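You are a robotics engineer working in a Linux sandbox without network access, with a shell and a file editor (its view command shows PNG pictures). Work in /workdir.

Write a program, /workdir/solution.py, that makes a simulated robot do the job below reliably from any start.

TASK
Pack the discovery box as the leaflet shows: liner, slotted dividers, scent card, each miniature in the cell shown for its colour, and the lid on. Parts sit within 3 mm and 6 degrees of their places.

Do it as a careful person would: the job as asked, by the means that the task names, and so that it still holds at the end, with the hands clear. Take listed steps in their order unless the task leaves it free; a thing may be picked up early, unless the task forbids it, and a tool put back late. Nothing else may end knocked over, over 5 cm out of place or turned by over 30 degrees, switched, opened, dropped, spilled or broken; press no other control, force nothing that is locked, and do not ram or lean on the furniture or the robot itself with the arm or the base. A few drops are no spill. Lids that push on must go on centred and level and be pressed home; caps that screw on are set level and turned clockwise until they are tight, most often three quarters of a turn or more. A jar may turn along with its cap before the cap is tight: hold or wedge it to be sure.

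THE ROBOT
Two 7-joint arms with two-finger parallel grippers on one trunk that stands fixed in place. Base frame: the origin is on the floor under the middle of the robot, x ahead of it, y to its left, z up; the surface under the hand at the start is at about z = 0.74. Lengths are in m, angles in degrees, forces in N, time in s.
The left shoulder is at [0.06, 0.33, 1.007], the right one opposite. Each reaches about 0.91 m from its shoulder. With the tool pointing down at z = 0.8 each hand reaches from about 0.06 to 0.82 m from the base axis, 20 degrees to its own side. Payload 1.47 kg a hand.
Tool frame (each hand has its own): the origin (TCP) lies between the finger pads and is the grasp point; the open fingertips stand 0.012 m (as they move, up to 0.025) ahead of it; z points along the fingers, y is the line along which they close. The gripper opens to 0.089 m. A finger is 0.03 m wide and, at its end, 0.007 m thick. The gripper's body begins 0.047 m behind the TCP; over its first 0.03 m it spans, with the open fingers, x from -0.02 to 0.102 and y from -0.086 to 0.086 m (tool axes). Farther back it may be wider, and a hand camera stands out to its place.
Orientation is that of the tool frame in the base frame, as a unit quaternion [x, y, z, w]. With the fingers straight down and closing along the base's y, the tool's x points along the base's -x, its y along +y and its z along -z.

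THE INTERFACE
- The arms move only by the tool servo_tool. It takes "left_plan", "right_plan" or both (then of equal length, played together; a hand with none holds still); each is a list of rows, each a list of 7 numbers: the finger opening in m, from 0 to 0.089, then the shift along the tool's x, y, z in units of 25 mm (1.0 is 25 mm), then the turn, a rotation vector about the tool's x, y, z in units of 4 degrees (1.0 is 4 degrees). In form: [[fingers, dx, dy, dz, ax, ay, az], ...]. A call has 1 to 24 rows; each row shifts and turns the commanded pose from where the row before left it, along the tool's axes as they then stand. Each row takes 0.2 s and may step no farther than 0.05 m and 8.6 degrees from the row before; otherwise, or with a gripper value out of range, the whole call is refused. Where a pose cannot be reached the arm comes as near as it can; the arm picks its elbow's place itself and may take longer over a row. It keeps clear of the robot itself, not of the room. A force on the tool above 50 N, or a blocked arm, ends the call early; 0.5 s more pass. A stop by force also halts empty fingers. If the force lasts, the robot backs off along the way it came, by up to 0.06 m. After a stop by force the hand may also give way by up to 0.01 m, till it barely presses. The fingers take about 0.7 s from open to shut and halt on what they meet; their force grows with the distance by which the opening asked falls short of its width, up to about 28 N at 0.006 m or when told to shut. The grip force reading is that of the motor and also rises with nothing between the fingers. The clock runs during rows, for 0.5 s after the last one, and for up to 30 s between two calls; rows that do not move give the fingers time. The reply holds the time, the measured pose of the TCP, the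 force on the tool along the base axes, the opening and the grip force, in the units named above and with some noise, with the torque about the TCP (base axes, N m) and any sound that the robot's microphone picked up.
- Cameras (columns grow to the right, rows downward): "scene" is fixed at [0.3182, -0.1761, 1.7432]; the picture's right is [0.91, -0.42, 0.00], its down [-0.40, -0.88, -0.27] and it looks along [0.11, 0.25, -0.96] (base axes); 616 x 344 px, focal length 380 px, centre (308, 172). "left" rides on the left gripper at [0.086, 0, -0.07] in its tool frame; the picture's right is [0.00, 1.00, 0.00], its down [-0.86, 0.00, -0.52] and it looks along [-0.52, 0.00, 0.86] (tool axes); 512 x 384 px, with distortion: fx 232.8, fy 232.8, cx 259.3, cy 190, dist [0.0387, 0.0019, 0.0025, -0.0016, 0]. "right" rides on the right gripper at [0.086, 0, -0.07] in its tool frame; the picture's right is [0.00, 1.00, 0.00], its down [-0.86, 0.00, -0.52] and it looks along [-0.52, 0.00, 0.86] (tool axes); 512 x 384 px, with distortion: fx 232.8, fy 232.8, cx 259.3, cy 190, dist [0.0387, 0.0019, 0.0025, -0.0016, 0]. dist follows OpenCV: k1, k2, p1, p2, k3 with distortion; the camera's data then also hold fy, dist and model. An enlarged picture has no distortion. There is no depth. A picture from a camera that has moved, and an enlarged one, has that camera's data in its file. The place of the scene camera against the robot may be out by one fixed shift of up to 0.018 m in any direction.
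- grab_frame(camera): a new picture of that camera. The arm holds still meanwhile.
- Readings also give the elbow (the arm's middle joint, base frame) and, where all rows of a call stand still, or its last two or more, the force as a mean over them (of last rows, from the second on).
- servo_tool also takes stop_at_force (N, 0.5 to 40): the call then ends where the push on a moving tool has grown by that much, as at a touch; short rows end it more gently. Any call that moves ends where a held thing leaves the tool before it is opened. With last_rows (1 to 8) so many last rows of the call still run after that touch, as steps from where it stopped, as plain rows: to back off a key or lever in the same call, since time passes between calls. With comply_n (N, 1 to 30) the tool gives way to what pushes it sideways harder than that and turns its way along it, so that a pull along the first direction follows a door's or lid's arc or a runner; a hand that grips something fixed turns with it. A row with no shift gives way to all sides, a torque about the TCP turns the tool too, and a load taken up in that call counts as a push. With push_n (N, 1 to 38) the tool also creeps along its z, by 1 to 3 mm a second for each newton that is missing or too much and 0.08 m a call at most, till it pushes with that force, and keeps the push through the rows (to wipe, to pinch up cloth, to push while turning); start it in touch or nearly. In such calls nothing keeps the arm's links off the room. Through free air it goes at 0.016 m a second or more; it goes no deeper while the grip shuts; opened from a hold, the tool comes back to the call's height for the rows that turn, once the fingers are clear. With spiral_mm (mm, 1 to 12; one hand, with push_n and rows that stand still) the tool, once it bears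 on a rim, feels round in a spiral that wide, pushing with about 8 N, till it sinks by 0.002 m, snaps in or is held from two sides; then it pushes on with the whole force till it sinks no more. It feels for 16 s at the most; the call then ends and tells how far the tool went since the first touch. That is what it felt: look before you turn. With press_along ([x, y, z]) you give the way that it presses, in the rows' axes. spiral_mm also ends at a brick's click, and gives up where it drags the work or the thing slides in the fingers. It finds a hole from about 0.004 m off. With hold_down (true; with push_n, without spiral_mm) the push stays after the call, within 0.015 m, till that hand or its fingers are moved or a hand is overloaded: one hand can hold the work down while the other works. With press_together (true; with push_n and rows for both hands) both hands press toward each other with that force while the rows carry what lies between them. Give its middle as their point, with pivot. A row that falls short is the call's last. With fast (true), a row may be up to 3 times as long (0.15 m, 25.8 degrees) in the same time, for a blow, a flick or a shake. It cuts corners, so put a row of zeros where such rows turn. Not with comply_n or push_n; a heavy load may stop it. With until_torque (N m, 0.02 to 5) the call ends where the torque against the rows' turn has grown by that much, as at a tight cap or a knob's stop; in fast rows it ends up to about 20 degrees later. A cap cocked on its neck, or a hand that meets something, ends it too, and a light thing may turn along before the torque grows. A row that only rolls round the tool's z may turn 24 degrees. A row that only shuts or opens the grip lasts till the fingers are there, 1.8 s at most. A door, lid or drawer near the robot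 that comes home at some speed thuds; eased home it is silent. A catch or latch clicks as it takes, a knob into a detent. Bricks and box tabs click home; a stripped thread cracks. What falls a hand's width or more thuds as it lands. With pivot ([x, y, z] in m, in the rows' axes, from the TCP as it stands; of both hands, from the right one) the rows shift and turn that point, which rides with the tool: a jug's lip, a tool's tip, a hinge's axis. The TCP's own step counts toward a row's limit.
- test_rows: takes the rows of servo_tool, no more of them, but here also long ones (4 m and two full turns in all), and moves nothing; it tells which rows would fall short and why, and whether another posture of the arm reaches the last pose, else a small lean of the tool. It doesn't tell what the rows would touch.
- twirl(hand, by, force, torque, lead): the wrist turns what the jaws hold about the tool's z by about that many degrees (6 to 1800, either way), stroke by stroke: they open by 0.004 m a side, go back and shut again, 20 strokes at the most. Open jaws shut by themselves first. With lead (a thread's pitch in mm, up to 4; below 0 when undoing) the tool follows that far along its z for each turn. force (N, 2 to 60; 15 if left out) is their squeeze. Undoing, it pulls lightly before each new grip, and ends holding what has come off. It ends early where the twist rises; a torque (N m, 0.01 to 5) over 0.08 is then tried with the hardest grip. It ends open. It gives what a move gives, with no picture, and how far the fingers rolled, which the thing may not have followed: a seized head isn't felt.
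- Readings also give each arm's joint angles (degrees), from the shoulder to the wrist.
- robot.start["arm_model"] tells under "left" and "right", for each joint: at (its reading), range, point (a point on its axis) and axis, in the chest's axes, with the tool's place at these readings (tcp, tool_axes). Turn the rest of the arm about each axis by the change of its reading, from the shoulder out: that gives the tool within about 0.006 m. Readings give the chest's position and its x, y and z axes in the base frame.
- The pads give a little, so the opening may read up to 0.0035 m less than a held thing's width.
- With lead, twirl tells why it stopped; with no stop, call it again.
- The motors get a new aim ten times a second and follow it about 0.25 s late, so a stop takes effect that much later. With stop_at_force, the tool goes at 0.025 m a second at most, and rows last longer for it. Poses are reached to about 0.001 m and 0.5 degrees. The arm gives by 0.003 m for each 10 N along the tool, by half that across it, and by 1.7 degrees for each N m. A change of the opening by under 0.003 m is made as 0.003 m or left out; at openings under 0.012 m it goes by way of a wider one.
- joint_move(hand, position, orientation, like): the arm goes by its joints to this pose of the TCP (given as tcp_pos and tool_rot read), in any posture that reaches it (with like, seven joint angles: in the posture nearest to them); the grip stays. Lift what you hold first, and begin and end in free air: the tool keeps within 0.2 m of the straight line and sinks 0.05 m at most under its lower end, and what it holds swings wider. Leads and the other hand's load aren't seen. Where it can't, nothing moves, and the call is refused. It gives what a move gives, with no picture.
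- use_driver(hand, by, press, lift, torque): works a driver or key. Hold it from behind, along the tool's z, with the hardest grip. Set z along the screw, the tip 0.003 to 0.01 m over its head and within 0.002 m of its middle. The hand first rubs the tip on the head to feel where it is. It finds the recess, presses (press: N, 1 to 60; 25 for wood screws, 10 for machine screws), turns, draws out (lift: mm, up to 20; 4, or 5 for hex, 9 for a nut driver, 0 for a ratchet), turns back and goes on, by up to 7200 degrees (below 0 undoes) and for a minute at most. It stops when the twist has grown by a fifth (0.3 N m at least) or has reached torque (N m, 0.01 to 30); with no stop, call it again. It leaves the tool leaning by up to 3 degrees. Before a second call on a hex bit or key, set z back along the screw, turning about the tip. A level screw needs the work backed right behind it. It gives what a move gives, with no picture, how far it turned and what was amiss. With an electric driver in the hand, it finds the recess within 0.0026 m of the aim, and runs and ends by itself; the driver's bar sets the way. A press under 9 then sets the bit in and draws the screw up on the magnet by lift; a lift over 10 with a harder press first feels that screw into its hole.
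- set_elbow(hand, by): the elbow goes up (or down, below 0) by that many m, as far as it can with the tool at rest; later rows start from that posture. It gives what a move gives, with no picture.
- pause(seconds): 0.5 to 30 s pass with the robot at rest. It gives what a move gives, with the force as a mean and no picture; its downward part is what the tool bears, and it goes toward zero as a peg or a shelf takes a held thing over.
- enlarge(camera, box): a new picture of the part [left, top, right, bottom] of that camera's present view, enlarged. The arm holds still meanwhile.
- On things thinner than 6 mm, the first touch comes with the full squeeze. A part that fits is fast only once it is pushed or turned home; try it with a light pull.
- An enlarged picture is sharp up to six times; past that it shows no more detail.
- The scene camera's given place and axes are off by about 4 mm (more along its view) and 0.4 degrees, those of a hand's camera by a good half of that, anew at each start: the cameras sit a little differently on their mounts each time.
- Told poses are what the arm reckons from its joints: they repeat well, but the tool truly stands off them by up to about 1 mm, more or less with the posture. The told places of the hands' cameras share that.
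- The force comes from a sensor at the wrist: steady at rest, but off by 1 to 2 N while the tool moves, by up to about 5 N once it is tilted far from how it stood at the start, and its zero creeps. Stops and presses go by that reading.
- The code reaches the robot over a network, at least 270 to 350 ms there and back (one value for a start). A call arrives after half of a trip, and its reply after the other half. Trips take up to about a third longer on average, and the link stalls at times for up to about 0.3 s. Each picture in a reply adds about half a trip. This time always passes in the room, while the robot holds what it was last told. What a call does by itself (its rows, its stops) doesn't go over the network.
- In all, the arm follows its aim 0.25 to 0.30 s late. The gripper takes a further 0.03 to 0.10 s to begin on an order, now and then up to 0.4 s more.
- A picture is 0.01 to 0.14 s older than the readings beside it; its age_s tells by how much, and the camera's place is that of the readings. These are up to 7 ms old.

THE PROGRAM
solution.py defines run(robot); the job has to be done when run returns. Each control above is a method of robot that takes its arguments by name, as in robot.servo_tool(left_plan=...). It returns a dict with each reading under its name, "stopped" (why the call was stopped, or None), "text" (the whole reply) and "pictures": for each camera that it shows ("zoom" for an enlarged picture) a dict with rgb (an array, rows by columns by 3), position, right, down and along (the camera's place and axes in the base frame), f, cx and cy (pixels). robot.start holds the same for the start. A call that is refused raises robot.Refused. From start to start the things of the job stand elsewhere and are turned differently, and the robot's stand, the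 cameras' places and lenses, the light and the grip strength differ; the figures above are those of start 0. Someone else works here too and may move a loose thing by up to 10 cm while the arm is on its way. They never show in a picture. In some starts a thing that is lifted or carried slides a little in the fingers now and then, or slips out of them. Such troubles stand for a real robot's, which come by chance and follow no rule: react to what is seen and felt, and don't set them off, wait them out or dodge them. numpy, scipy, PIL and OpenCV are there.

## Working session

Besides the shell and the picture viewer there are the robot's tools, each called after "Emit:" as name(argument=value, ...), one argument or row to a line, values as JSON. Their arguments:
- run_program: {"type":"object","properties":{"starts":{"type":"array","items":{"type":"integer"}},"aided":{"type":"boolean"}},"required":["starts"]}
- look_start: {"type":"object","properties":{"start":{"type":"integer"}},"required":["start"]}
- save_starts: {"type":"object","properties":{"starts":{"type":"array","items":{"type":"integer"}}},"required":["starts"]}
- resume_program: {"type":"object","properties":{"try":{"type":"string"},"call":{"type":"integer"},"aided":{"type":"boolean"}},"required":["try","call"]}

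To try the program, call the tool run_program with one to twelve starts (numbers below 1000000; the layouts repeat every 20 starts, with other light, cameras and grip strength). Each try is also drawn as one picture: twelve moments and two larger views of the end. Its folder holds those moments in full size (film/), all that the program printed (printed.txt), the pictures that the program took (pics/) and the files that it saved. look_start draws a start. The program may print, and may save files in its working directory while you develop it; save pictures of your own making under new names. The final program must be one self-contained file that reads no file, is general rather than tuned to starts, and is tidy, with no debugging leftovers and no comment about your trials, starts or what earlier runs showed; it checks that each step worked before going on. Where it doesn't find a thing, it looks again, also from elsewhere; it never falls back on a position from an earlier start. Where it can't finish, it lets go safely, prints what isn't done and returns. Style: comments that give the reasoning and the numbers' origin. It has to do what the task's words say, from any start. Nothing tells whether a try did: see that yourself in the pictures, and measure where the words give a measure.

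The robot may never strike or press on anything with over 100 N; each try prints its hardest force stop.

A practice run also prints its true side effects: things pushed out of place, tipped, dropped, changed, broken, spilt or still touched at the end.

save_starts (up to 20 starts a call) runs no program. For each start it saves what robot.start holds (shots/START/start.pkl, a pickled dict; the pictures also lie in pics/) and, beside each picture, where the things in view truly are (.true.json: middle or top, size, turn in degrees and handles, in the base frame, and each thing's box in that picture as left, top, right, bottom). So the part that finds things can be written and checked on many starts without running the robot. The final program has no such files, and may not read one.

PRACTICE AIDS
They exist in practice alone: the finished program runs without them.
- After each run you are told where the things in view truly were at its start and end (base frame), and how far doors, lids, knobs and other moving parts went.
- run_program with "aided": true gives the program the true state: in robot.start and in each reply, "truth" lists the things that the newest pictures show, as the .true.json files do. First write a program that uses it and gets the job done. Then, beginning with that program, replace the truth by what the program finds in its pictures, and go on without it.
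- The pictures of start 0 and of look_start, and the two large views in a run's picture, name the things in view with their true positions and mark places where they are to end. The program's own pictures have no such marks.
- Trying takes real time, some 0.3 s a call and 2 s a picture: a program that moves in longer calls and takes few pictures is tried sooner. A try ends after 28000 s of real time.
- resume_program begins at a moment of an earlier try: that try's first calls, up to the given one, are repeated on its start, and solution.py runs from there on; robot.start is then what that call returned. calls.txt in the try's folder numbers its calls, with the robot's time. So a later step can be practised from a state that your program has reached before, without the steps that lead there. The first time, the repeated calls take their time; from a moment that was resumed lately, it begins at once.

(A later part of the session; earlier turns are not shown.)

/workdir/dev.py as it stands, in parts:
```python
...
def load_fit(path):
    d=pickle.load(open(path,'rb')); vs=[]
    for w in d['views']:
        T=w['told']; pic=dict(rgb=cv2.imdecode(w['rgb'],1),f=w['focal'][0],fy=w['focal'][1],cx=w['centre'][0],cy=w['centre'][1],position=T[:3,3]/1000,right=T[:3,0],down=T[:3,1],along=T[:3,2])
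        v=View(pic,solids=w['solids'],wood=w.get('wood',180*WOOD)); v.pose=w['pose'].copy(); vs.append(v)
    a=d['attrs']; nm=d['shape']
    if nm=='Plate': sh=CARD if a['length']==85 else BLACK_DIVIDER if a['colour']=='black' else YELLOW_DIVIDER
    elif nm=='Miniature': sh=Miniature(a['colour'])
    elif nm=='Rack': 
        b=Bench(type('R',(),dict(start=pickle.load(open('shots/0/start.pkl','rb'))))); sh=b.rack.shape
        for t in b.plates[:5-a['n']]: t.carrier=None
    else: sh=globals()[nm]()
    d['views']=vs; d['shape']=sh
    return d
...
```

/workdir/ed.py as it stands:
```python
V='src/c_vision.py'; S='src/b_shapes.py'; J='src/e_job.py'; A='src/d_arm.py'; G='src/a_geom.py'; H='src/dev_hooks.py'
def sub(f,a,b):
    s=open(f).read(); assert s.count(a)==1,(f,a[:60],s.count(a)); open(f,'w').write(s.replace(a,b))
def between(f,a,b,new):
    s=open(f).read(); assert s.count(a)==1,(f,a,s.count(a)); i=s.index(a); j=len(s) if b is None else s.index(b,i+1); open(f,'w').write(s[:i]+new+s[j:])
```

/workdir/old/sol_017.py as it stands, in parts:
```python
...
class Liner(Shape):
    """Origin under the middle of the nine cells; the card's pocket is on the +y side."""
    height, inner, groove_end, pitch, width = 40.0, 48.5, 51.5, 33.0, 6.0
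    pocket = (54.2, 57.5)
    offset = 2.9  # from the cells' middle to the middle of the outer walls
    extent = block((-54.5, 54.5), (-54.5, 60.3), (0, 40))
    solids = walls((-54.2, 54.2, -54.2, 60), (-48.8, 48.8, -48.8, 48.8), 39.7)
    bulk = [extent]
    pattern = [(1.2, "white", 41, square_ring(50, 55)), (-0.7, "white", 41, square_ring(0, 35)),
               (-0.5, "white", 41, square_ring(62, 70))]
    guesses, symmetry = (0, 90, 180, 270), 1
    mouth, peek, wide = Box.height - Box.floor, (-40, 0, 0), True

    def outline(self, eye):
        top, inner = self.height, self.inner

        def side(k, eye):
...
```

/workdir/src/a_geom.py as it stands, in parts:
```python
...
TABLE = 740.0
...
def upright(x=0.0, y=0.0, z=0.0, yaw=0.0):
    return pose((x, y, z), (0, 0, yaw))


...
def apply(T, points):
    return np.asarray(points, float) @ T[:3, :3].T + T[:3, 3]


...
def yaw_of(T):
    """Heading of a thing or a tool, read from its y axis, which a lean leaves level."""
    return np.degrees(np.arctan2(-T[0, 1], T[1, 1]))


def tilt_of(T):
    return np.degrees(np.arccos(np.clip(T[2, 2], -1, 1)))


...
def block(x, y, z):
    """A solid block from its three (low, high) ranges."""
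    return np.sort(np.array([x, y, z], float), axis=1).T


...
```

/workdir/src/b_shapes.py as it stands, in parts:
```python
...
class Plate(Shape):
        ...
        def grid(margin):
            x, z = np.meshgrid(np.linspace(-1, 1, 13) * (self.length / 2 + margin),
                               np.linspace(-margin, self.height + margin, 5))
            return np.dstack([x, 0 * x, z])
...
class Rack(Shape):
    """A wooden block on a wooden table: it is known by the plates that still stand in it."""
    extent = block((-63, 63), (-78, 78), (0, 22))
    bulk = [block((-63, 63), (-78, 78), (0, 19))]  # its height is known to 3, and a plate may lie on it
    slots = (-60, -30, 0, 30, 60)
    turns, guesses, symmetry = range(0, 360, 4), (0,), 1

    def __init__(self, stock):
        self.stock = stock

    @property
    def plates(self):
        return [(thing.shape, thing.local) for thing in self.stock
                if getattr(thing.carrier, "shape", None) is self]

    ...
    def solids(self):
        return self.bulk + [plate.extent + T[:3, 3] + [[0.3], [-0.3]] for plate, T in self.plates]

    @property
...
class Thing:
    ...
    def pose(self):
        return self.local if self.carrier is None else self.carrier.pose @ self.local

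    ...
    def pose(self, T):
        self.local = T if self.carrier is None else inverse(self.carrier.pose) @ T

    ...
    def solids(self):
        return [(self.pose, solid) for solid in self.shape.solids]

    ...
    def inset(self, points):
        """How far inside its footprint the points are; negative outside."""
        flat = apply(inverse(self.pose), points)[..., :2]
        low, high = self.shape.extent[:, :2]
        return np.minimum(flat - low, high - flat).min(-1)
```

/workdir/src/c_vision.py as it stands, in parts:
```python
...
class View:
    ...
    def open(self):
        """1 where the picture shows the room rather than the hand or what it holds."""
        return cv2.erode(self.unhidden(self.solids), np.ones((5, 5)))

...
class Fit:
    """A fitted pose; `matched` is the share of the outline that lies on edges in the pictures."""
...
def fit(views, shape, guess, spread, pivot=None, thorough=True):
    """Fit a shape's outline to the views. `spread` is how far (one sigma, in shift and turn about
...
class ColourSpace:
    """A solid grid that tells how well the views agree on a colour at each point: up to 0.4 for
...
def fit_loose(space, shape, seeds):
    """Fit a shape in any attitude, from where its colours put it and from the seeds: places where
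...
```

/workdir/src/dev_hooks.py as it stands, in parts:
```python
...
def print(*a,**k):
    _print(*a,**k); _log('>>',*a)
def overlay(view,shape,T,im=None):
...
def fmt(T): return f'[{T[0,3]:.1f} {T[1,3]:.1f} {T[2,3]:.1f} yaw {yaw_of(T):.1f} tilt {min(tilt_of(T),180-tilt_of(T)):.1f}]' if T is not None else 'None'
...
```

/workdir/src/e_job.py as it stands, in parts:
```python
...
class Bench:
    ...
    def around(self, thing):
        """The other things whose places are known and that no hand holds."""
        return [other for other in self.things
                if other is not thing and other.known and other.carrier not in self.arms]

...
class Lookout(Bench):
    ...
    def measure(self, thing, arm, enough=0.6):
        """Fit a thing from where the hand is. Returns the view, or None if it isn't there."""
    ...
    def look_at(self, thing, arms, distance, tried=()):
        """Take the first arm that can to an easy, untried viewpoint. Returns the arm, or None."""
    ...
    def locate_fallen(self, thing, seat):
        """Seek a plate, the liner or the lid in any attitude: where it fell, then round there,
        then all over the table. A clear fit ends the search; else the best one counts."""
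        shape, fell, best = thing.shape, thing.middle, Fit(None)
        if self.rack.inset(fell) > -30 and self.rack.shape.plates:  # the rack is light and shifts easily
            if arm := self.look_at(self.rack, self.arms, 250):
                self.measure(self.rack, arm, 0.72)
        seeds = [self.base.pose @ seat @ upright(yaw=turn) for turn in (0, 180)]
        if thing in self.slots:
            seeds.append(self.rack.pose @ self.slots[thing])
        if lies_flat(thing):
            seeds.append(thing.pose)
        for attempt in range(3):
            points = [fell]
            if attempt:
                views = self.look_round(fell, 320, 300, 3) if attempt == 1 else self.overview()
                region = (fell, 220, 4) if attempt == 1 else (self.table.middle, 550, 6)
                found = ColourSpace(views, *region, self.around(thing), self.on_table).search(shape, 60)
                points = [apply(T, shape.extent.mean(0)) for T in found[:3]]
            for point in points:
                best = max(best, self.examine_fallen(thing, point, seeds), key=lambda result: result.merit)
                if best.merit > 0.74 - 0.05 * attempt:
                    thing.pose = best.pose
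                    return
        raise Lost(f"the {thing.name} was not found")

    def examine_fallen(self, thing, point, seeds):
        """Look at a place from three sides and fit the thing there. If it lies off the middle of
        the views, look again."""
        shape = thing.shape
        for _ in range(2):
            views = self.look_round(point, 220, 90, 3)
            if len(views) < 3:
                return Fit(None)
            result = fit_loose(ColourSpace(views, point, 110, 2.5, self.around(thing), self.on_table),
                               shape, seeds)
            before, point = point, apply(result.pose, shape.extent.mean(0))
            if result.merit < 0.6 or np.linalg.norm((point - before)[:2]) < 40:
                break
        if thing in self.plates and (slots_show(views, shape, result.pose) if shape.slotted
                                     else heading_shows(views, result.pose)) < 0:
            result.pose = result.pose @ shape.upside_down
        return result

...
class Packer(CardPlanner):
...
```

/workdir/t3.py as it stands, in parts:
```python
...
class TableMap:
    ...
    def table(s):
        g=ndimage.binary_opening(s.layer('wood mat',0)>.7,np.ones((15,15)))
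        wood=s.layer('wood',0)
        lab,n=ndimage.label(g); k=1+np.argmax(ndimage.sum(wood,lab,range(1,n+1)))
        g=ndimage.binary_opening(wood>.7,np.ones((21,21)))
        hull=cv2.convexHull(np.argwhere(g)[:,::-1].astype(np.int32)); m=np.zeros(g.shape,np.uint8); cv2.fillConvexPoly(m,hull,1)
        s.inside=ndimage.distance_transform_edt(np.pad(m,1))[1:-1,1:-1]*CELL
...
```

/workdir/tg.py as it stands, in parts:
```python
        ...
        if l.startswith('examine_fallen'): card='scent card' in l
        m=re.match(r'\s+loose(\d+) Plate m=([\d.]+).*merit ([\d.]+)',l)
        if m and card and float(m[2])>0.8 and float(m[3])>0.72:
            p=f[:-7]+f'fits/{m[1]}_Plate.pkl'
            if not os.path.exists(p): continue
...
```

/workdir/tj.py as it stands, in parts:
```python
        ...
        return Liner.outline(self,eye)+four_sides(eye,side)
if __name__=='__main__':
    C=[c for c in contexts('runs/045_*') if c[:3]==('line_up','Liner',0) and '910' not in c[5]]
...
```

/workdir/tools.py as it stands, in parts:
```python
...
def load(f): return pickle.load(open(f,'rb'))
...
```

```bash
cd /workdir && for s in 1008 1002; do echo == $s; sed -n '/^DROP/,$p' runs/051_start$s/log.txt | grep -v "^examine\|^locate\|joint_move\|spot" | sed 's/d=\[[^]]*\] //; s/j=\[[^]]*\] //; s/dQ=.*gap/gap/' | cut -c1-170 | head -60; done; grep -B12 -A6 "missed the liner" runs/051_start1008/log.txt | cut -c1-170
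```

```text
== 1008
DROP first black divider
>> Trouble: the first black divider slipped out of the fingers.
   fit012 Rack m=0.87 n=389 [396.8 200.2 739.4 yaw -92.8 tilt 1.5] 
   loose013 Plate m=0.83 n=139 [360.1 204.7 762.9 yaw -115.1 tilt 89.5] merit 0.92 mid [342. 205. 763.] slots 3.65
   TRUE [([0.343, 0.206, 0.763], -92.0, 90), ([0.366, 0.202, 0.77], -93.0, 0)]
   shifts 16 best 6.4 direct 9.3 in rack [-3.06, -54.56, 23.95] tilt 91
shove first black divider left  c124 [332.8 199.4 883.7 yaw 30.3 tilt 0.4]
   feel l 851>796 short=0.0 err=[0.3, -0.4, 0.4] dF=[0.0, -0.2, -0.4] gap=0.0 c127
   feel l 796>781 short=5.6 err=[-0.1, -0.2, 5.6] dF=[0.3, -0.4, 0.8] gap=0.0 c129
   fit014 Rack m=0.92 n=389 [403.1 189.9 739.7 yaw -86.3 tilt 1.8] 
   loose015 Plate m=0.99 n=160 [365.3 168.0 762.6 yaw 90.4 tilt 89.5] merit 1.09 mid [347. 167. 762.] slots 3.80
   TRUE [([0.348, 0.167, 0.763], -86.0, 90), ([0.373, 0.187, 0.77], -86.0, 0)]
   shifts 0 best inf direct 8.8 in rack [18.81, -56.91, 24.05] tilt 90
   plan left span 36 tool [349.3 134.9 786.0 yaw 93.9 tilt 25.0] effort 5.8 place None 0s
pick left first black divider  c142 [348.6 177.1 890.4 yaw -120.3 tilt 0.1]
   feel l 838>786 short=27.1 err=[0.6, -0.6, 27.1] dF=[0.5, -0.2, 1.0] gap=44.9 c145
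>> Trouble: the fingers met something above the first black divider.
   fit016 Rack m=0.94 n=389 [402.9 189.8 740.0 yaw -86.4 tilt 2.0] 
   loose017 Plate m=1.00 n=145 [329.3 165.6 762.4 yaw 93.7 tilt 89.1] merit 1.08 mid [347. 167. 763.] slots -3.86
   TRUE [([0.348, 0.167, 0.763], -86.0, 90), ([0.373, 0.187, 0.77], -86.0, 0)]
   shifts 0 best inf direct 9.2 in rack [18.63, -56.68, 23.95] tilt 91
   plan left span 36 tool [349.5 128.9 788.4 yaw 93.9 tilt 0.9] effort 6.2 place None 0s
pick left first black divider  c157 [335.1 160.2 888.1 yaw 30.3 tilt 0.2]
   feel l 834>788 short=22.6 err=[0.8, -0.3, 22.6] dF=[0.4, 0.0, 1.8] gap=44.9 c159
>> Trouble: the fingers met something above the first black divider.
   fit018 Rack m=0.95 n=389 [402.9 190.3 739.5 yaw -86.3 tilt 2.3] 
   loose019 Plate m=1.00 n=147 [365.1 168.0 763.0 yaw 88.7 tilt 88.6] merit 1.08 mid [347. 167. 763.] slots 3.87
   TRUE [([0.348, 0.167, 0.763], -86.0, 90), ([0.373, 0.187, 0.77], -86.0, 0)]
   shifts 0 best inf direct 9.2 in rack [18.9, -56.83, 24.46] tilt 91
   plan left span 36 tool [348.5 138.9 786.1 yaw 93.9 tilt 25.2] effort 6.2 place None 0s
pick left first black divider  c171 [335.4 160.4 888.8 yaw 30.3 tilt 0.1]
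   feel l 839>786 short=28.6 err=[-0.0, -0.3, 28.6] dF=[0.3, 0.8, 1.7] gap=45.3 c173
>> Trouble: the fingers met something above the first black divider.
   fit020 Rack m=0.94 n=389 [403.2 190.0 739.6 yaw -86.3 tilt 2.1] 
   loose021 Plate m=0.96 n=152 [365.2 168.0 763.0 yaw -89.7 tilt 88.9] merit 1.05 mid [347. 167. 763.] slots 3.89
   TRUE [([0.348, 0.167, 0.763], -86.0, 90), ([0.373, 0.187, 0.77], -86.0, 0)]
   shifts 0 best inf direct 9.0 in rack [18.8, -57.05, 24.46] tilt 91
   plan left span 36 tool [344.1 204.7 788.3 yaw -86.1 tilt 1.1] effort 6.0 place None 0s
pick left first black divider  c185 [335.1 159.7 888.5 yaw 30.3 tilt 0.2]
   feel l 834>788 short=22.6 err=[0.8, 0.0, 22.6] dF=[-0.1, -0.1, 1.5] gap=44.4 c189
>> Trouble: the fingers met something above the first black divider.
   fit022 Rack m=0.93 n=389 [403.2 189.9 739.6 yaw -86.3 tilt 2.0] 
   loose023 Plate m=1.00 n=146 [365.2 168.1 762.8 yaw -92.4 tilt 89.3] merit 1.08 mid [347. 167. 763.] slots 3.90
   TRUE [([0.348, 0.167, 0.763], -86.0, 90), ([0.373, 0.187, 0.77], -86.0, 0)]
   shifts 0 best inf direct 9.2 in rack [18.62, -56.99, 24.3] tilt 91
   plan right span 36 tool [344.4 204.8 788.2 yaw -86.1 tilt 0.7] effort 6.2 place None 0s
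pick right first black divider  c202 [330.2 -399.5 1060.0 yaw 179.9 tilt 0.2]
   feel r 834>788 short=22.5 err=[1.4, 0.2, 22.5] dF=[0.3, -0.1, 1.4] gap=45.3 c207
>> Trouble: the fingers met something above the first black divider.
   fit024 Rack m=0.94 n=389 [402.9 189.8 739.9 yaw -86.3 tilt 1.9] 
   loose025 Plate m=1.00 n=145 [365.3 168.0 763.0 yaw -89.5 tilt 89.2] merit 1.07 mid [347. 167. 763.] slots 3.86
   TRUE [([0.348, 0.167, 0.763], -86.0, 90), ([0.373, 0.187, 0.77], -87.0, 0)]
   shifts 0 best inf direct 10.5 in rack [18.69, -56.59, 24.15] tilt 91
   plan right span 36 tool [345.1 194.6 786.2 yaw -86.0 tilt 25.0] effort 7.5 place None 0s
pick right first black divider  c221 [330.1 -400.9 1058.5 yaw -179.9 tilt 0.3]
   feel r 837>786 short=28.6 err=[1.5, -0.5, 28.6] dF=[-0.1, 0.2, 0.8] gap=45.3 c226
>> Trouble: the fingers met something above the first black divider.
   fit026 Rack m=0.94 n=389 [403.4 189.8 739.6 yaw -86.3 tilt 2.1] 
   loose027 Plate m=0.97 n=150 [365.2 167.9 762.5 yaw -81.2 tilt 89.7] merit 1.06 mid [347. 167. 762.] slots 3.90
   TRUE [([0.348, 0.167, 0.763], -86.0, 90), ([0.373, 0.187, 0.77], -86.0, 0)]
== 1002
DROP first black divider
>> Trouble: the first black divider slipped out of the fingers.
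   fit011 Rack m=0.99 n=389 [447.3 296.8 741.1 yaw -93.4 tilt 0.5] 
   loose012 Plate m=0.50 n=103 [387.7 298.5 752.2 yaw -93.8 tilt 3.7] merit 0.53 mid [387. 298. 770.] slots -0.12
   TRUE [([0.203, 0.248, 0.001], 59.0, 90), ([0.417, 0.298, 0.77], -93.0, 0)]
   loose013 Plate m=0.60 n=121 [558.6 102.4 740.2 yaw 85.2 tilt 6.4] merit 0.45 mid [561. 103. 758.] slots -0.07
   TRUE [([0.203, 0.248, 0.001], 59.0, 90), ([0.417, 0.298, 0.77], -93.0, 0)]
   loose014 Plate m=0.99 n=68 [627.8 30.8 738.8 yaw -46.3 tilt 1.1] merit 0.73 mid [628.  31. 757.] slots -0.01
   TRUE [([0.203, 0.248, 0.001], 59.0, 90), ([0.417, 0.298, 0.77], -93.0, 0)]
   shifts 0 best inf direct 23.0 in rack [254.66, 195.95, 13.96] tilt 179
   plan left span 2 tool [628.0 31.8 789.2 yaw 133.7 tilt 1.1] effort 20.0 place None 0s
pick left first black divider  c123 [661.3 37.7 868.5 yaw 120.1 tilt 0.4]
   feel l 835>789 short=21.8 err=[-0.0, -0.6, 21.9] dF=[-0.5, -0.2, 0.9] gap=10.8 c125
>> Trouble: the fingers met something above the first black divider.
   loose015 Plate m=0.63 n=84 [629.0 106.4 734.6 yaw -135.6 tilt 19.3] merit 0.52 mid [625. 111. 752.] slots -0.13
   TRUE [([0.203, 0.248, 0.001], 59.0, 90), ([0.417, 0.298, 0.77], -93.0, 0)]
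   loose016 Plate m=0.60 n=102 [558.1 99.6 739.6 yaw 84.8 tilt 5.5] merit 0.46 mid [560.  99. 757.] slots -0.13
   TRUE [([0.203, 0.248, 0.001], 59.0, 90), ([0.417, 0.298, 0.77], -93.0, 0)]
   loose017 Plate m=0.55 n=134 [558.4 85.0 744.3 yaw 84.8 tilt 17.0] merit 0.34 mid [564.  84. 762.] slots -0.21
   TRUE [([0.203, 0.248, 0.001], 59.0, 90), ([0.417, 0.298, 0.77], -93.0, 0)]
   loose018 Plate m=0.38 n=125 [597.0 99.4 738.0 yaw 83.5 tilt 77.6] merit 0.49 mid [579. 101. 742.] slots -0.50
   TRUE [([0.203, 0.248, 0.001], 59.0, 90), ([0.417, 0.298, 0.77], -93.0, 0)]
overview c167
   loose019 Plate m=0.49 n=117 [627.1 104.3 735.9 yaw -136.5 tilt 22.6] merit 0.48 mid [621. 108. 752.] slots -0.43
   TRUE [([0.203, 0.248, 0.001], 59.0, 90), ([0.417, 0.298, 0.77], -93.0, 0)]
   loose020 Plate m=0.38 n=62 [667.4 175.9 748.5 yaw -95.4 tilt 38.3] merit 0.31 mid [679. 176. 763.] slots -0.06
   TRUE [([0.203, 0.248, 0.001], 59.0, 90), ([0.417, 0.298, 0.77], -93.0, 0)]
   loose021 Plate m=0.65 n=65 [558.5 84.4 742.8 yaw 85.9 tilt 1.8] merit 0.51 mid [558.  85. 761.] slots 0.00
   TRUE [([0.203, 0.248, 0.001], 59.0, 90), ([0.417, 0.298, 0.77], -93.0, 0)]
>> Not done: the first black divider was not found. Not packed: first black divider, second black divider, first yellow divider, second yellow divider, scent card, red mi
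real 559s cpu 163s
locate box  c51
   joint_move [-13.5, -39.6, -0.8, 135.7, -0.4, 83.8, -14.3] [0.3301, 0.4002, 1.0601] c53
   spot Box  0.92 [604.5 38.5 740.0 yaw 54.0 tilt 0.0]
   fit003 Box m=0.99 n=231 [608.5 32.3 742.4 yaw 144.1 tilt 0.6] d=[-6.9, 2.66, 1.38, -0.6, 0.04, 0.15] 
pack_level liner  c55
pack liner  c55
locate liner  c55
   spot Liner  0.89 [591.5 209.4 740.0 yaw 150.6 tilt 0.0]
   fit004 Liner m=1.00 n=226 [591.2 210.9 740.9 yaw 150.6 tilt 0.1] d=[0.95, -1.16, -0.14, 0.05, -0.1, -0.01] 
   plan left span 6.0 tool [636.1 185.5 787.4 yaw -119.4 tilt 0.1] effort 0.2 place None 0s
pick left liner  c57 j=[2, 22, 14, 98, -6, 60, -12] [612.8 194.7 912.0 yaw 150.0 tilt 0.2]
   feel l 834>787 short=0.0 err=[-0.1, 0.1, -0.5] dF=[0.8, 0.1, 0.0] dQ=[0.1, -0.08, -0.0] gap=14.5 c59
>> Trouble: the fingers missed the liner.
locate_fallen liner  c62
examine_fallen liner   c62
   loose005 Liner m=1.00 n=214 [652.0 191.0 740.2 yaw 152.5 tilt 0.2] d=[0.0, -0.0, 0.0, 0.0, 0.0, 0.0] merit 1.00 mid [651. 188. 760.] slots 0.00
   loose006 Liner m=1.00 n=222 [651.9 191.2 740.2 yaw 152.4 tilt 0.3] d=[-0.0, 0.0, 0.0, -0.0, -0.0, 0.0] merit 0.95 mid [651. 189. 760.] slots 0.00
   TRUE []
   plan left span 6.0 tool [606.4 214.9 787.0 yaw 62.4 tilt 0.3] effort 0.5 place None 0s
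```

```bash
cd /workdir && cat > lf.sh <<'E'
#!/bin/bash
sed -n "/^${2:-DROP}/,\$p" $1/log.txt | grep -v "^examine\|^locate\|joint_move\|spot\|TRUE\|^line_up\|Liner m\|^press\|^pick\|short=0.0\|Rack m" | sed 's/d=\[[^]]*\] //; s/j=\[[^]]*\] //; s/dQ=.*gap/gap/; s/place None.*//; s/ err=.*gap/ gap/; s/n=[0-9]* \[[^]]*\]//' | cut -c1-130
E
chmod +x lf.sh; ./lf.sh runs/051_start1005 | head -90; echo; ./lf.sh runs/051_start910 | head -90
```

```text
DROP first black divider
>> Trouble: the first black divider slipped out of the fingers.
   loose012 Plate m=1.00  merit 0.98 mid [364. 308. 775.] slots 0.96
   shifts 0 best inf direct 0.5 in rack [2.66, -60.37, 34.71] tilt 5
   plan left span 2 tool [368.1 330.4 803.7 yaw 81.6 tilt 5.3] effort 0.4 
   fit014 Plate m=0.89  
   feel l 798>788 short=6.4 gap=2.0 c117
pack second black divider  c120
   fit017 Plate m=0.98  
   plan left span 2 tool [395.3 305.9 792.0 yaw -98.7 tilt 0.7] effort 0.3 
DROP second black divider
>> Trouble: the second black divider slipped out of the fingers.
   loose019 Plate m=0.96  merit 1.04 mid [401. 304. 763.] slots 2.70
   shifts 16 best 5.4 direct 8.1 in rack [1.69, -23.8, 20.36] tilt 90
shove second black divider left  c141 [404.0 315.1 882.9 yaw -60.3 tilt 0.1]
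   feel l 797>781 short=5.1 gap=0.0 c146
   loose021 Plate m=0.98  merit 1.08 mid [399. 278. 763.] slots -3.22
   shifts 0 best inf direct 8.5 in rack [23.58, -23.18, 20.26] tilt 91
   plan left span 36 tool [402.0 299.6 788.5 yaw -98.0 tilt 0.6] effort 5.5 
   feel l 834>788 short=22.1 gap=44.8 c161
>> Trouble: the fingers met something above the second black divider.
   loose023 Plate m=0.97  merit 1.07 mid [399. 278. 763.] slots -3.31
   shifts 0 best inf direct 8.4 in rack [23.63, -23.22, 20.29] tilt 90
   plan left span 36 tool [392.0 230.3 786.0 yaw 82.0 tilt 25.1] effort 5.4 
hand_over left  c180 [392.1 230.7 801.9 yaw 81.8 tilt 25.1]
   fit024 Plate m=0.82  
   fit026 Plate m=0.97  
   feel r 799>789 short=5.2 gap=2.0 c201
pack first yellow divider  c204
   fit029 Plate m=0.99  
   plan left span 2 tool [425.8 300.5 796.4 yaw -98.0 tilt 0.6] effort 0.2 
   STOP c211 stopped in row 5 (left hand): the held thing left the tool; the commanded pose is now the measured one [0.4256, 0.300
>> Trouble: the first yellow divider slipped out of the fingers.
   loose031 Plate m=0.99  merit 0.94 mid [426. 301. 772.] slots 0.73
   shifts 0 best inf direct 0.4 in rack [-2.78, -0.84, 28.72] tilt 1
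   plan left span 2 tool [426.2 300.7 797.5 yaw -97.8 tilt 1.0] effort 0.2 
DROP first yellow divider
>> Trouble: the first yellow divider slipped out of the fingers.
   loose033 Plate m=0.98  merit 0.96 mid [440. 306. 770.] slots 3.32
   shifts 4 best 7.2 direct 13.0 in rack [-9.98, 12.57, 26.89] tilt 59
shove first yellow divider left  c241 [423.2 319.5 883.8 yaw -60.2 tilt 0.1]
   feel l 793>778 short=8.3 gap=0.0 c246
   loose035 Plate m=0.98  merit 0.97 mid [440. 306. 770.] slots 3.24
   shifts 0 best inf direct 11.2 in rack [-9.84, 12.44, 26.9] tilt 58
   plan left span 2 tool [468.2 321.8 786.9 yaw 85.4 tilt 58.1] effort 11.1 
   feel l 816>787 short=36.9 gap=11.6 c261
>> Trouble: the fingers met something above the first yellow divider.
   loose037 Plate m=0.96  merit 1.03 mid [433. 307. 770.] slots 3.31
   shifts 0 best inf direct 13.6 in rack [-9.39, 5.5, 26.46] tilt 61
   plan left span 36 tool [435.8 353.8 794.5 yaw -98.0 tilt 24.6] effort 10.6 
   feel l 794>785 short=9.3 gap=44.4 c276
>> Trouble: the fingers missed the first yellow divider.
   loose039 Plate m=0.98  merit 0.87 mid [411. 306. 762.] slots 2.15
   shifts 12 best 6.1 direct 9.6 in rack [-6.44, -15.94, 18.65] tilt 93
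shove first yellow divider left  c290 [425.9 318.3 894.9 yaw -60.1 tilt 0.1]
   feel l 795>779 short=7.2 gap=0.0 c295
   loose041 Plate m=0.95  merit 0.97 mid [419. 345. 762.] slots 2.31
   shifts 0 best inf direct 4.2 in rack [-46.04, -13.06, 18.95] tilt 87
   plan left span 36 tool [425.4 372.6 785.8 yaw -99.6 tilt 25.4] effort 1.2 
   feel l 839>786 short=5.6 gap=45.2 c309
>> Trouble: the fingers met something above the first yellow divider.
   loose043 Plate m=0.97  merit 0.90 mid [419. 345. 762.] slots 0.64
   shifts 0 best inf direct 6.0 in rack [-45.94, -13.19, 18.48] tilt 89
   plan right span 36 tool [424.5 372.9 785.1 yaw -99.9 tilt 24.7] effort 3.0 
   feel r 837>785 short=5.1 gap=45.2 c326
>> Trouble: the fingers met something above the first yellow divider.
   loose045 Plate m=0.94  merit 0.93 mid [418. 345. 762.] slots 0.99
   shifts 0 best inf direct 6.3 in rack [-45.96, -14.25, 18.32] tilt 87
   plan left span 36 tool [434.2 381.3 785.3 yaw -99.0 tilt 23.3] effort 3.3 
   feel l 837>785 short=10.5 gap=44.4 c341
>> Trouble: the fingers met something above the first yellow divider.
   loose047 Plate m=0.94  merit 0.87 mid [418. 345. 762.] slots 0.86
   shifts 0 best inf direct 6.5 in rack [-45.41, -14.65, 18.44] tilt 88
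   plan left span 36 tool [424.7 382.1 787.7 yaw -99.2 tilt 2.1] effort 3.5 
   feel l 788>784 short=2.7 gap=45.2 c355
>> Trouble: the fingers missed the first yellow divider.
>> Not done: the first yellow divider could not be packed. Not packed: first yellow divider, second yellow divider, scent card, re
real 862s cpu 165s

DROP first black divider
>> Trouble: the first black divider slipped out of the fingers.
   loose013 Plate m=0.70  merit 0.77 mid [419. 112. 763.] slots -3.61
   shifts 16 best 4.7 direct 8.2 in rack [5.24, -49.39, 20.78] tilt 87
shove first black divider left  c106 [408.9 122.7 882.8 yaw -90.2 tilt 0.2]
   feel l 796>781 short=5.9 gap=0.0 c110
   loose015 Plate m=0.85  merit 0.84 mid [427.  94. 763.] slots 3.78
   shifts 0 best inf direct 8.6 in rack [17.27, -49.98, 20.48] tilt 87
   plan left span 36 tool [438.9 47.2 786.3 yaw 105.7 tilt 25.1] effort 5.6 
   feel l 786>783 short=2.0 gap=45.1 c126
>> Trouble: the fingers missed the first black divider.
   loose017 Plate m=0.86  merit 0.86 mid [426.  95. 763.] slots -3.84
   shifts 0 best inf direct 10.2 in rack [15.78, -51.4, 20.15] tilt 89
   plan right span 36 tool [413.7 130.5 788.3 yaw -71.9 tilt 1.3] effort 7.2 
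>> Trouble: the fingers missed the first black divider.
   loose019 Plate m=0.95  merit 1.04 mid [406.  89. 762.] slots 3.96
   shifts 0 best inf direct 9.9 in rack [17.28, -58.66, 21.17] tilt 90
   plan left span 36 tool [419.6 43.1 785.8 yaw 106.6 tilt 25.1] effort 6.9 
   feel l 786>782 short=3.4 gap=44.9 c164
hand_over left  c166 [420.1 43.1 804.5 yaw 106.7 tilt 25.5]
   fit020 Plate m=1.00  
   fit022 Plate m=0.96  
   feel r 799>789 short=4.6 gap=1.9 c187
pack second black divider  c190
   fit025 Plate m=0.96  
   plan left span 2 tool [428.4 113.4 792.8 yaw 108.0 tilt 1.7] effort 0.0 
DROP second black divider
>> Trouble: the second black divider slipped out of the fingers.
   loose027 Plate m=0.95  merit 1.02 mid [412. 104. 763.] slots 3.80
   shifts 24 best 4.7 direct 5.5 in rack [4.68, -50.21, 19.69] tilt 90
shove second black divider left  c212 [413.4 100.5 883.7 yaw 30.3 tilt 0.3]
   feel l 796>781 short=5.2 gap=0.0 c217
   loose029 Plate m=0.94  merit 0.91 mid [422.  66. 762.] slots -3.78
   shifts 0 best inf direct 4.0 in rack [31.07, -54.67, 19.67] tilt 90
   plan left span 36 tool [432.2 18.9 785.7 yaw 102.1 tilt 25.1] effort 1.0 
hand_over left  c235 [432.0 19.0 802.3 yaw 102.2 tilt 24.9]
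   fit030 Plate m=1.00  
   fit032 Plate m=0.92  
   feel r 799>789 short=5.2 gap=1.9 c255
pack first yellow divider  c258
   fit035 Plate m=0.98  
   plan left span 2 tool [462.1 114.3 798.6 yaw 110.7 tilt 0.9] effort 0.0 
DROP first yellow divider
>> Trouble: the first yellow divider slipped out of the fingers.
   loose037 Plate m=0.85  merit 0.94 mid [469. 123. 761.] slots -3.86
   shifts 16 best 5.0 direct 9.3 in rack [-4.48, 9.57, 25.74] tilt 94
shove first yellow divider left  c281 [443.7 111.4 884.0 yaw 30.2 tilt 0.2]
   feel l 793>778 short=7.9 gap=0.0 c286
   loose039 Plate m=0.89  merit 0.98 mid [469. 123. 761.] slots -3.19
   shifts 16 best 6.2 direct 11.3 in rack [-3.98, 9.68, 21.3] tilt 95
shove first yellow divider right  c296 [330.0 -399.8 1059.9 yaw -180.0 tilt 0.2]
   feel r 791>776 short=10.1 gap=0.0 c303
   loose041 Plate m=0.92  merit 1.00 mid [469. 123. 761.] slots -3.72
   shifts 12 best 7.3 direct 11.3 in rack [-3.26, 9.92, 22.7] tilt 96
shove first yellow divider left  c316 [461.7 111.2 885.4 yaw 60.2 tilt 0.2]
   feel l 792>777 short=9.1 gap=0.0 c320
   loose043 Plate m=0.91  merit 0.99 mid [469. 123. 761.] slots -3.21
   shifts 16 best 6.0 direct 10.1 in rack [-4.63, 9.61, 24.17] tilt 96
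shove first yellow divider left  c331 [461.3 111.4 886.4 yaw 60.1 tilt 0.3]
   feel l 792>776 short=9.7 gap=0.0 c336
   loose045 Plate m=0.92  merit 1.00 mid [469. 123. 761.] slots -3.86
   shifts 16 best 6.3 direct 10.1 in rack [-4.18, 9.47, 24.56] tilt 96
shove first yellow divider right  c347 [327.3 -401.0 1057.6 yaw -180.0 tilt 0.5]
   feel r 792>777 short=9.7 gap=0.0 c353
>> Trouble: the first yellow divider gives no grip that suits its seat.
   loose047 Plate m=0.93  merit 0.99 mid [469. 123. 761.] slots -3.54
   shifts 12 best 7.8 direct 11.2 in rack [-0.06, 10.54, 25.64] tilt 95
shove first yellow divider left  c364 [461.2 111.3 886.3 yaw 60.1 tilt 0.1]
   feel l 792>777 short=9.4 gap=0.0 c368
   loose049 Plate m=0.91  merit 0.99 mid [469. 124. 761.] slots -3.84
   shifts 16 best 11.2 direct 10.2 in rack [-4.15, 9.69, 24.39] tilt 95
   plan left span 36 tool [471.2 100.4 785.6 yaw 111.4 tilt 14.7] effort 7.2 
   feel l 837>786 short=9.4 gap=44.9 c382
>> Trouble: the fingers met something above the first yellow divider.
   loose051 Plate m=0.95  merit 1.01 mid [473. 125. 761.] slots -3.89
   shifts 16 best 11.1 direct 9.3 in rack [0.03, 10.0, 25.91] tilt 95
   plan right span 36 tool [464.4 150.9 784.7 yaw -67.2 tilt 26.3] effort 6.3 
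   feel r 840>785 short=7.2 gap=44.4 c398
>> Trouble: the fingers met something above the first yellow divider.
   loose053 Plate m=0.70  merit 0.79 mid [473. 124. 763.] slots -3.91
   shifts 8 best 12.1 direct 8.4 in rack [-6.48, 9.4, 19.36] tilt 90
   plan right span 36 tool [487.7 89.2 788.6 yaw 112.5 tilt 0.3] effort 5.4 
   feel r 789>785 short=1.1 gap=44.9 c416
>> Trouble: the fingers missed the first yellow divider.
   loose055 Plate m=0.90  merit 0.60 mid [472. 125. 762.] slots -1.54
   loose056 Plate m=0.82  merit 0.83 mid [472. 125. 763.] slots -3.72
   shifts 8 best 12.0 direct 8.9 in rack [-7.68, 10.06, 19.49] tilt 88
   plan right span 36 tool [479.6 104.1 789.3 yaw 112.5 tilt 1.9] effort 5.9 
   feel r 789>785 short=1.2 gap=45.6 c450
hand_over right  c452 [478.9 104.8 806.2 yaw 112.3 tilt 1.7]
```

```bash
cd /workdir && python3 - <<'E'
from ed import *
sub(S,'''    bulk = [block((-63, 63), (-78, 78), (0, 19))]  # its height is known to 3, and a plate may lie on it
''','''    bulk = [extent]
''')
sub(S,'''        return self.bulk + [plate.extent + T[:3, 3] + [[0.3], [-0.3]] for plate, T in self.plates]
''','''        """The block counts as 2 lower, so that it hides no plate that has fallen on it."""
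        return [self.extent - 2 * Z] + [plate.solids[0] + T[:3, 3] for plate, T in self.plates]
''')
sub(J,'''        if self.rack.inset(fell) > -30 and self.rack.shape.plates:  # the rack is light and shifts easily
            if arm := self.look_at(self.rack, self.arms, 250):
                self.measure(self.rack, arm, 0.72)
''','')
sub(J,'''                return Fit(None)
            result = fit_loose(''','''                return Fit(None)
            if self.rack.inset(point) > -40:
                self.refit_rack(views)
            result = fit_loose(''')
sub(J,'''    def examine_fallen(self, thing, point, seeds):
''','''    def refit_rack(self, views):
        """The rack is light and shifts at a touch. One view leaves its height open by 4, but it
        stands on the table."""
        level = upright(*self.rack.pose[:2, 3], TABLE, yaw_of(self.rack.pose))
        result = fit(views, self.rack.shape, level, (7, 7, 0.2, 0.2, 0.2, 3))
        self.rack.pose = result.pose if result.merit > 0.6 else level

    def examine_fallen(self, thing, point, seeds):
''')
E
cat > tp.py <<'E'
from dev import *
import re
def cases(pat):
    for f in sorted(glob.glob(pat+'/log.txt')):
        L=open(f).read().split('\n'); prev=None; name=None
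        for i,l in enumerate(L):
            m=re.match(r'\s+fit(\d+) Rack m=[\d.]+ n=\d+ \[([-\d.]+) ([-\d.]+) ([-\d.]+) yaw ([-\d.]+)',l)
            if m and (prev is None or prev[0]!=name): prev=[name,upright(*map(float,m.groups()[1:]))]
            m=re.match(r'pack (.*?)  c\d',l)
            if m: name=m[1]
            m=re.match(r'\s+loose(\d+) Plate',l)
            if m and 'divider' in name and 'TRUE' in L[i+1]:
                yield f[:-7]+f'fits/{m[1]}_Plate.pkl',name,prev,eval(L[i+1][8:])
if __name__=='__main__':
  P=Packer(type('R',(),dict(start=pickle.load(open('shots/0/start.pkl','rb')))))
  last=None
  for f,name,prev,truth in cases('runs/051_start'+sys.argv[1]):
    d=load_fit(f); th=[t for t in P.plates if t.name==name][0]; k=P.plates.index(th)
    if last!=name: P.rack.local=prev[1]; last=name
    for j,t in enumerate(P.plates): t.carrier,t.local=(P.rack,P.slots[t]) if j>k else (None,None)
    for v in d['views']: v.solids=v.solids[:7]
    mid=apply(d['result'],(0,0,18))
    if P.rack.inset(mid)<-40: continue
    P.refit_rack(d['views'])
    tr=min(truth,key=lambda t:np.linalg.norm(1000*np.array(t[0])-mid))
    nb=[t for t in d['truth'] if t['name']=='scent card']
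    r=fit_loose(ColourSpace(d['views'],mid,110,2.5,P.around(th),lambda p:np.ones(len(p),bool)),th.shape,[P.rack.pose@P.slots[th]])
    print(f[14:-10],name[:9],'card err',(P.card.middle-1000*np.array(nb[0]['centre'])).round(1) if nb else None,f'm {r.matched:.2f} n {r.count:.0f} merit {r.merit:.2f} err',(apply(r.pose,(0,0,18))-1000*np.array(tr[0])).round(1),f'tilt {min(tilt_of(r.pose),180-tilt_of(r.pose)):.0f}/{tr[2]}  old',(mid-1000*np.array(tr[0])).round(1),flush=True)
E
(python3 tp.py 910 > v/p1.txt & python3 tp.py 1005 > v/p2.txt; wait); cat v/p1.txt v/p2.txt
```

```text
910/fits/013 first bla card err [ 0.9 -1.6  1.1] m 0.73 n 141 merit 0.82 err [-0.5 -0.9  0.6] tilt 86/90  old [-0.5 -0.9  0.5]
910/fits/015 first bla card err [ 0.6 -0.5  0.5] m 0.85 n 144 merit 0.86 err [-0.2 -0.3 -0.3] tilt 87/90  old [-0.1 -0.3 -0.2]
910/fits/017 first bla card err [ 1.2 -0.7  0.5] m 0.86 n 145 merit 0.90 err [-0.  -0.5 -0.5] tilt 88/90  old [ 0.1 -0.4 -0.3]
910/fits/019 first bla card err [ 2.2 -1.6  0.7] m 0.95 n 160 merit 1.04 err [-0.  -0.8 -0.6] tilt 90/90  old [-0.  -0.8 -0.5]
910/fits/027 second bl card err [ 0.5 -1.9  0.9] m 0.91 n 160 merit 1.02 err [-0.1 -0.2 -0.5] tilt 89/90  old [-0.1 -0.2 -0.4]
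910/fits/029 second bl card err [ 0.9 -1.7  0.7] m 0.95 n 160 merit 0.96 err [ 0.2 -1.1 -0.8] tilt 90/90  old [ 0.2 -1.  -0.7]
910/fits/037 first yel card err [ 1.1 -0.7  0.1] m 0.84 n 137 merit 0.93 err [-0.   0.1 -1.8] tilt 86/90  old [-0.   0.1 -1.8]
910/fits/039 first yel card err [ 1.3 -0.5  0.3] m 0.88 n 126 merit 0.92 err [ 0.1  0.1 -2.3] tilt 86/90  old [ 0.2  0.2 -2.5]
910/fits/041 first yel card err [ 1.3 -0.5  0.5] m 0.93 n 112 merit 0.94 err [ 0.1  0.5 -2.4] tilt 85/90  old [ 0.1  0.3 -2.2]
910/fits/043 first yel card err [ 1.3 -0.6  0.5] m 0.92 n 139 merit 1.00 err [ 0.1  0.1 -1.7] tilt 87/90  old [ 0.1  0.3 -2.4]
910/fits/045 first yel card err [ 1.1 -0.4  0.5] m 0.89 n 129 merit 0.92 err [-0.   0.5 -2.4] tilt 84/90  old [ 0.   0.4 -2.3]
910/fits/047 first yel card err [ 1.2 -0.7  0.5] m 0.93 n 120 merit 0.96 err [ 0.1  0.4 -2.2] tilt 85/90  old [ 0.1  0.4 -2.2]
910/fits/049 first yel card err [ 1.2 -0.3  0.6] m 0.91 n 128 merit 0.93 err [ 0.1  0.6 -2.1] tilt 84/90  old [ 0.1  0.5 -2.1]
910/fits/051 first yel card err [ 1.4 -0.1  0.5] m 0.95 n 127 merit 0.98 err [ 0.3 -0.1 -2.3] tilt 85/90  old [ 0.3 -0.2 -2.2]
910/fits/053 first yel card err [ 1.3 -0.4  1.1] m 0.98 n 94 merit 1.01 err [ 0.9 -0.5  0.3] tilt 89/90  old [ 0.4 -0.7 -0.2]
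910/fits/055 first yel card err [ 0.7 -0.6  1.1] m 0.92 n 97 merit 0.94 err [-0.3 -0.1 -1.6] tilt 86/90  old [ 0.  -0.1 -0.7]
910/fits/056 first yel card err [ 0.2 -0.4  0.7] m 0.84 n 120 merit 0.91 err [-0.5 -0.5  0.3] tilt 85/90  old [ 0.  -0.3  0.5]
910/fits/058 first yel card err [ 1.3 -1.1  0.8] m 0.99 n 160 merit 1.12 err [-0.4 -0.2 -0.8] tilt 89/90  old [-0.7 -0.3 -0.4]
910/fits/060 first yel card err [ 0.3 -1.4  1.1] m 0.95 n 160 merit 1.08 err [ 0.1 -0.7 -0.2] tilt 89/90  old [-0.1 -0.7  0.6]
1005/fits/012 first bla card err [0.9 0.3 1.7] m 1.00 n 112 merit 0.97 err [0.2 0.1 0.2] tilt 6/6  old [0.3 0.1 0.2]
1005/fits/019 second bl card err [0.3 0.1 1.7] m 0.95 n 138 merit 1.04 err [ 0.1 -0.4 -0.2] tilt 89/90  old [ 0.2 -0.4 -0.1]
1005/fits/021 second bl card err [ 0.4 -0.3  1.6] m 0.97 n 144 merit 1.07 err [ 0.7 -0.1 -0.4] tilt 89/90  old [ 0.7 -0.1 -0.3]
1005/fits/023 second bl card err [ 0.5 -0.3  1.5] m 0.97 n 144 merit 1.06 err [ 0.7 -0.1 -0.5] tilt 90/90  old [ 0.7 -0.1 -0.4]
1005/fits/031 first yel card err [0.6 0.2 1.5] m 0.89 n 156 merit 0.94 err [ 0.2 -0.1  8.3] tilt 3/0  old [ 0.8 -0.2  2. ]
1005/fits/033 first yel card err [0.8 0.  1.1] m 0.98 n 142 merit 1.03 err [ 0.2 -0.9 -0.8] tilt 58/61  old [ 0.  -0.8 -0.9]
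1005/fits/035 first yel card err [0.7 0.  1. ] m 0.99 n 106 merit 1.01 err [ 0.8 -0.9 -0.7] tilt 62/61  old [-0.1 -0.9 -0.9]
1005/fits/037 first yel card err [ 1.9 -0.7  1.1] m 0.98 n 138 merit 1.05 err [-0.4 -0.6 -0.3] tilt 57/61  old [-0.1 -0.4 -1.3]
1005/fits/039 first yel card err [ 1.5 -0.6  0.8] m 0.97 n 140 merit 1.04 err [ 0.1 -0.8 -1.3] tilt 88/90  old [-0.8 -0.5 -0.9]
1005/fits/041 first yel card err [ -4.2 -25.7   0. ] m 0.96 n 148 merit 1.06 err [ 0.3 -1.  -0.7] tilt 88/90  old [ 0.3 -0.7 -0.7]
1005/fits/043 first yel card err [ 1.2 -1.6  1.2] m 0.96 n 140 merit 1.05 err [ 0.4 -0.9 -1.3] tilt 87/90  old [ 0.2 -0.7 -1.2]
1005/fits/045 first yel card err [ 1.2 -0.6  1.3] m 0.94 n 140 merit 1.03 err [ 0.2 -0.6 -1.5] tilt 87/90  old [ 0.1 -0.6 -1.3]
1005/fits/047 first yel card err [ 1.  -1.4  0.9] m 0.96 n 142 merit 1.05 err [-0.1 -0.5 -1.3] tilt 87/90  old [-0.3 -1.1 -1.2]
```

```bash
cd /workdir && cat > tq.py <<'E'
from tp import *
P=Packer(type('R',(),dict(start=pickle.load(open('shots/0/start.pkl','rb')))))
for f,name,prev,truth in cases('runs/051_start1005'):
    if '031' not in f: continue
    d=load_fit(f); th=[t for t in P.plates if t.name==name][0]; k=P.plates.index(th); P.rack.local=prev[1]
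    for j,t in enumerate(P.plates): t.carrier,t.local=(P.rack,P.slots[t]) if j>k else (None,None)
    for v in d['views']: v.solids=v.solids[:7]
    mid=apply(d['result'],(0,0,18)); P.refit_rack(d['views']); seed=P.rack.pose@P.slots[th]
    r=fit_loose(ColourSpace(d['views'],mid,110,2.5,P.around(th),lambda p:np.ones(len(p),bool)),th.shape,[seed])
    s=fit(d['views'],th.shape,seed,(1.5,1,1,3,1,1)); print(truth,fmt(seed),fmt(r.pose),r.matched,r.count,fmt(s.pose),s.matched,s.count,s.merit)
    grid([overlay(v,th.shape,T) for T in (r.pose,s.pose) for v in d['views']],3)
E
python3 tq.py
```

```text
[([0.425, 0.301, 0.77], -98.0, 0), ([0.455, 0.295, 0.77], -98.0, 0)] [426.3 298.2 753.2 yaw -97.6 tilt 0.4] [426.1 300.9 760.3 yaw -97.6 tilt 3.2] 0.8888888888888888 156.0 [425.8 300.9 754.1 yaw -97.7 tilt 0.4] 0.9824561403508771 95.0 0.8115942028985507
```

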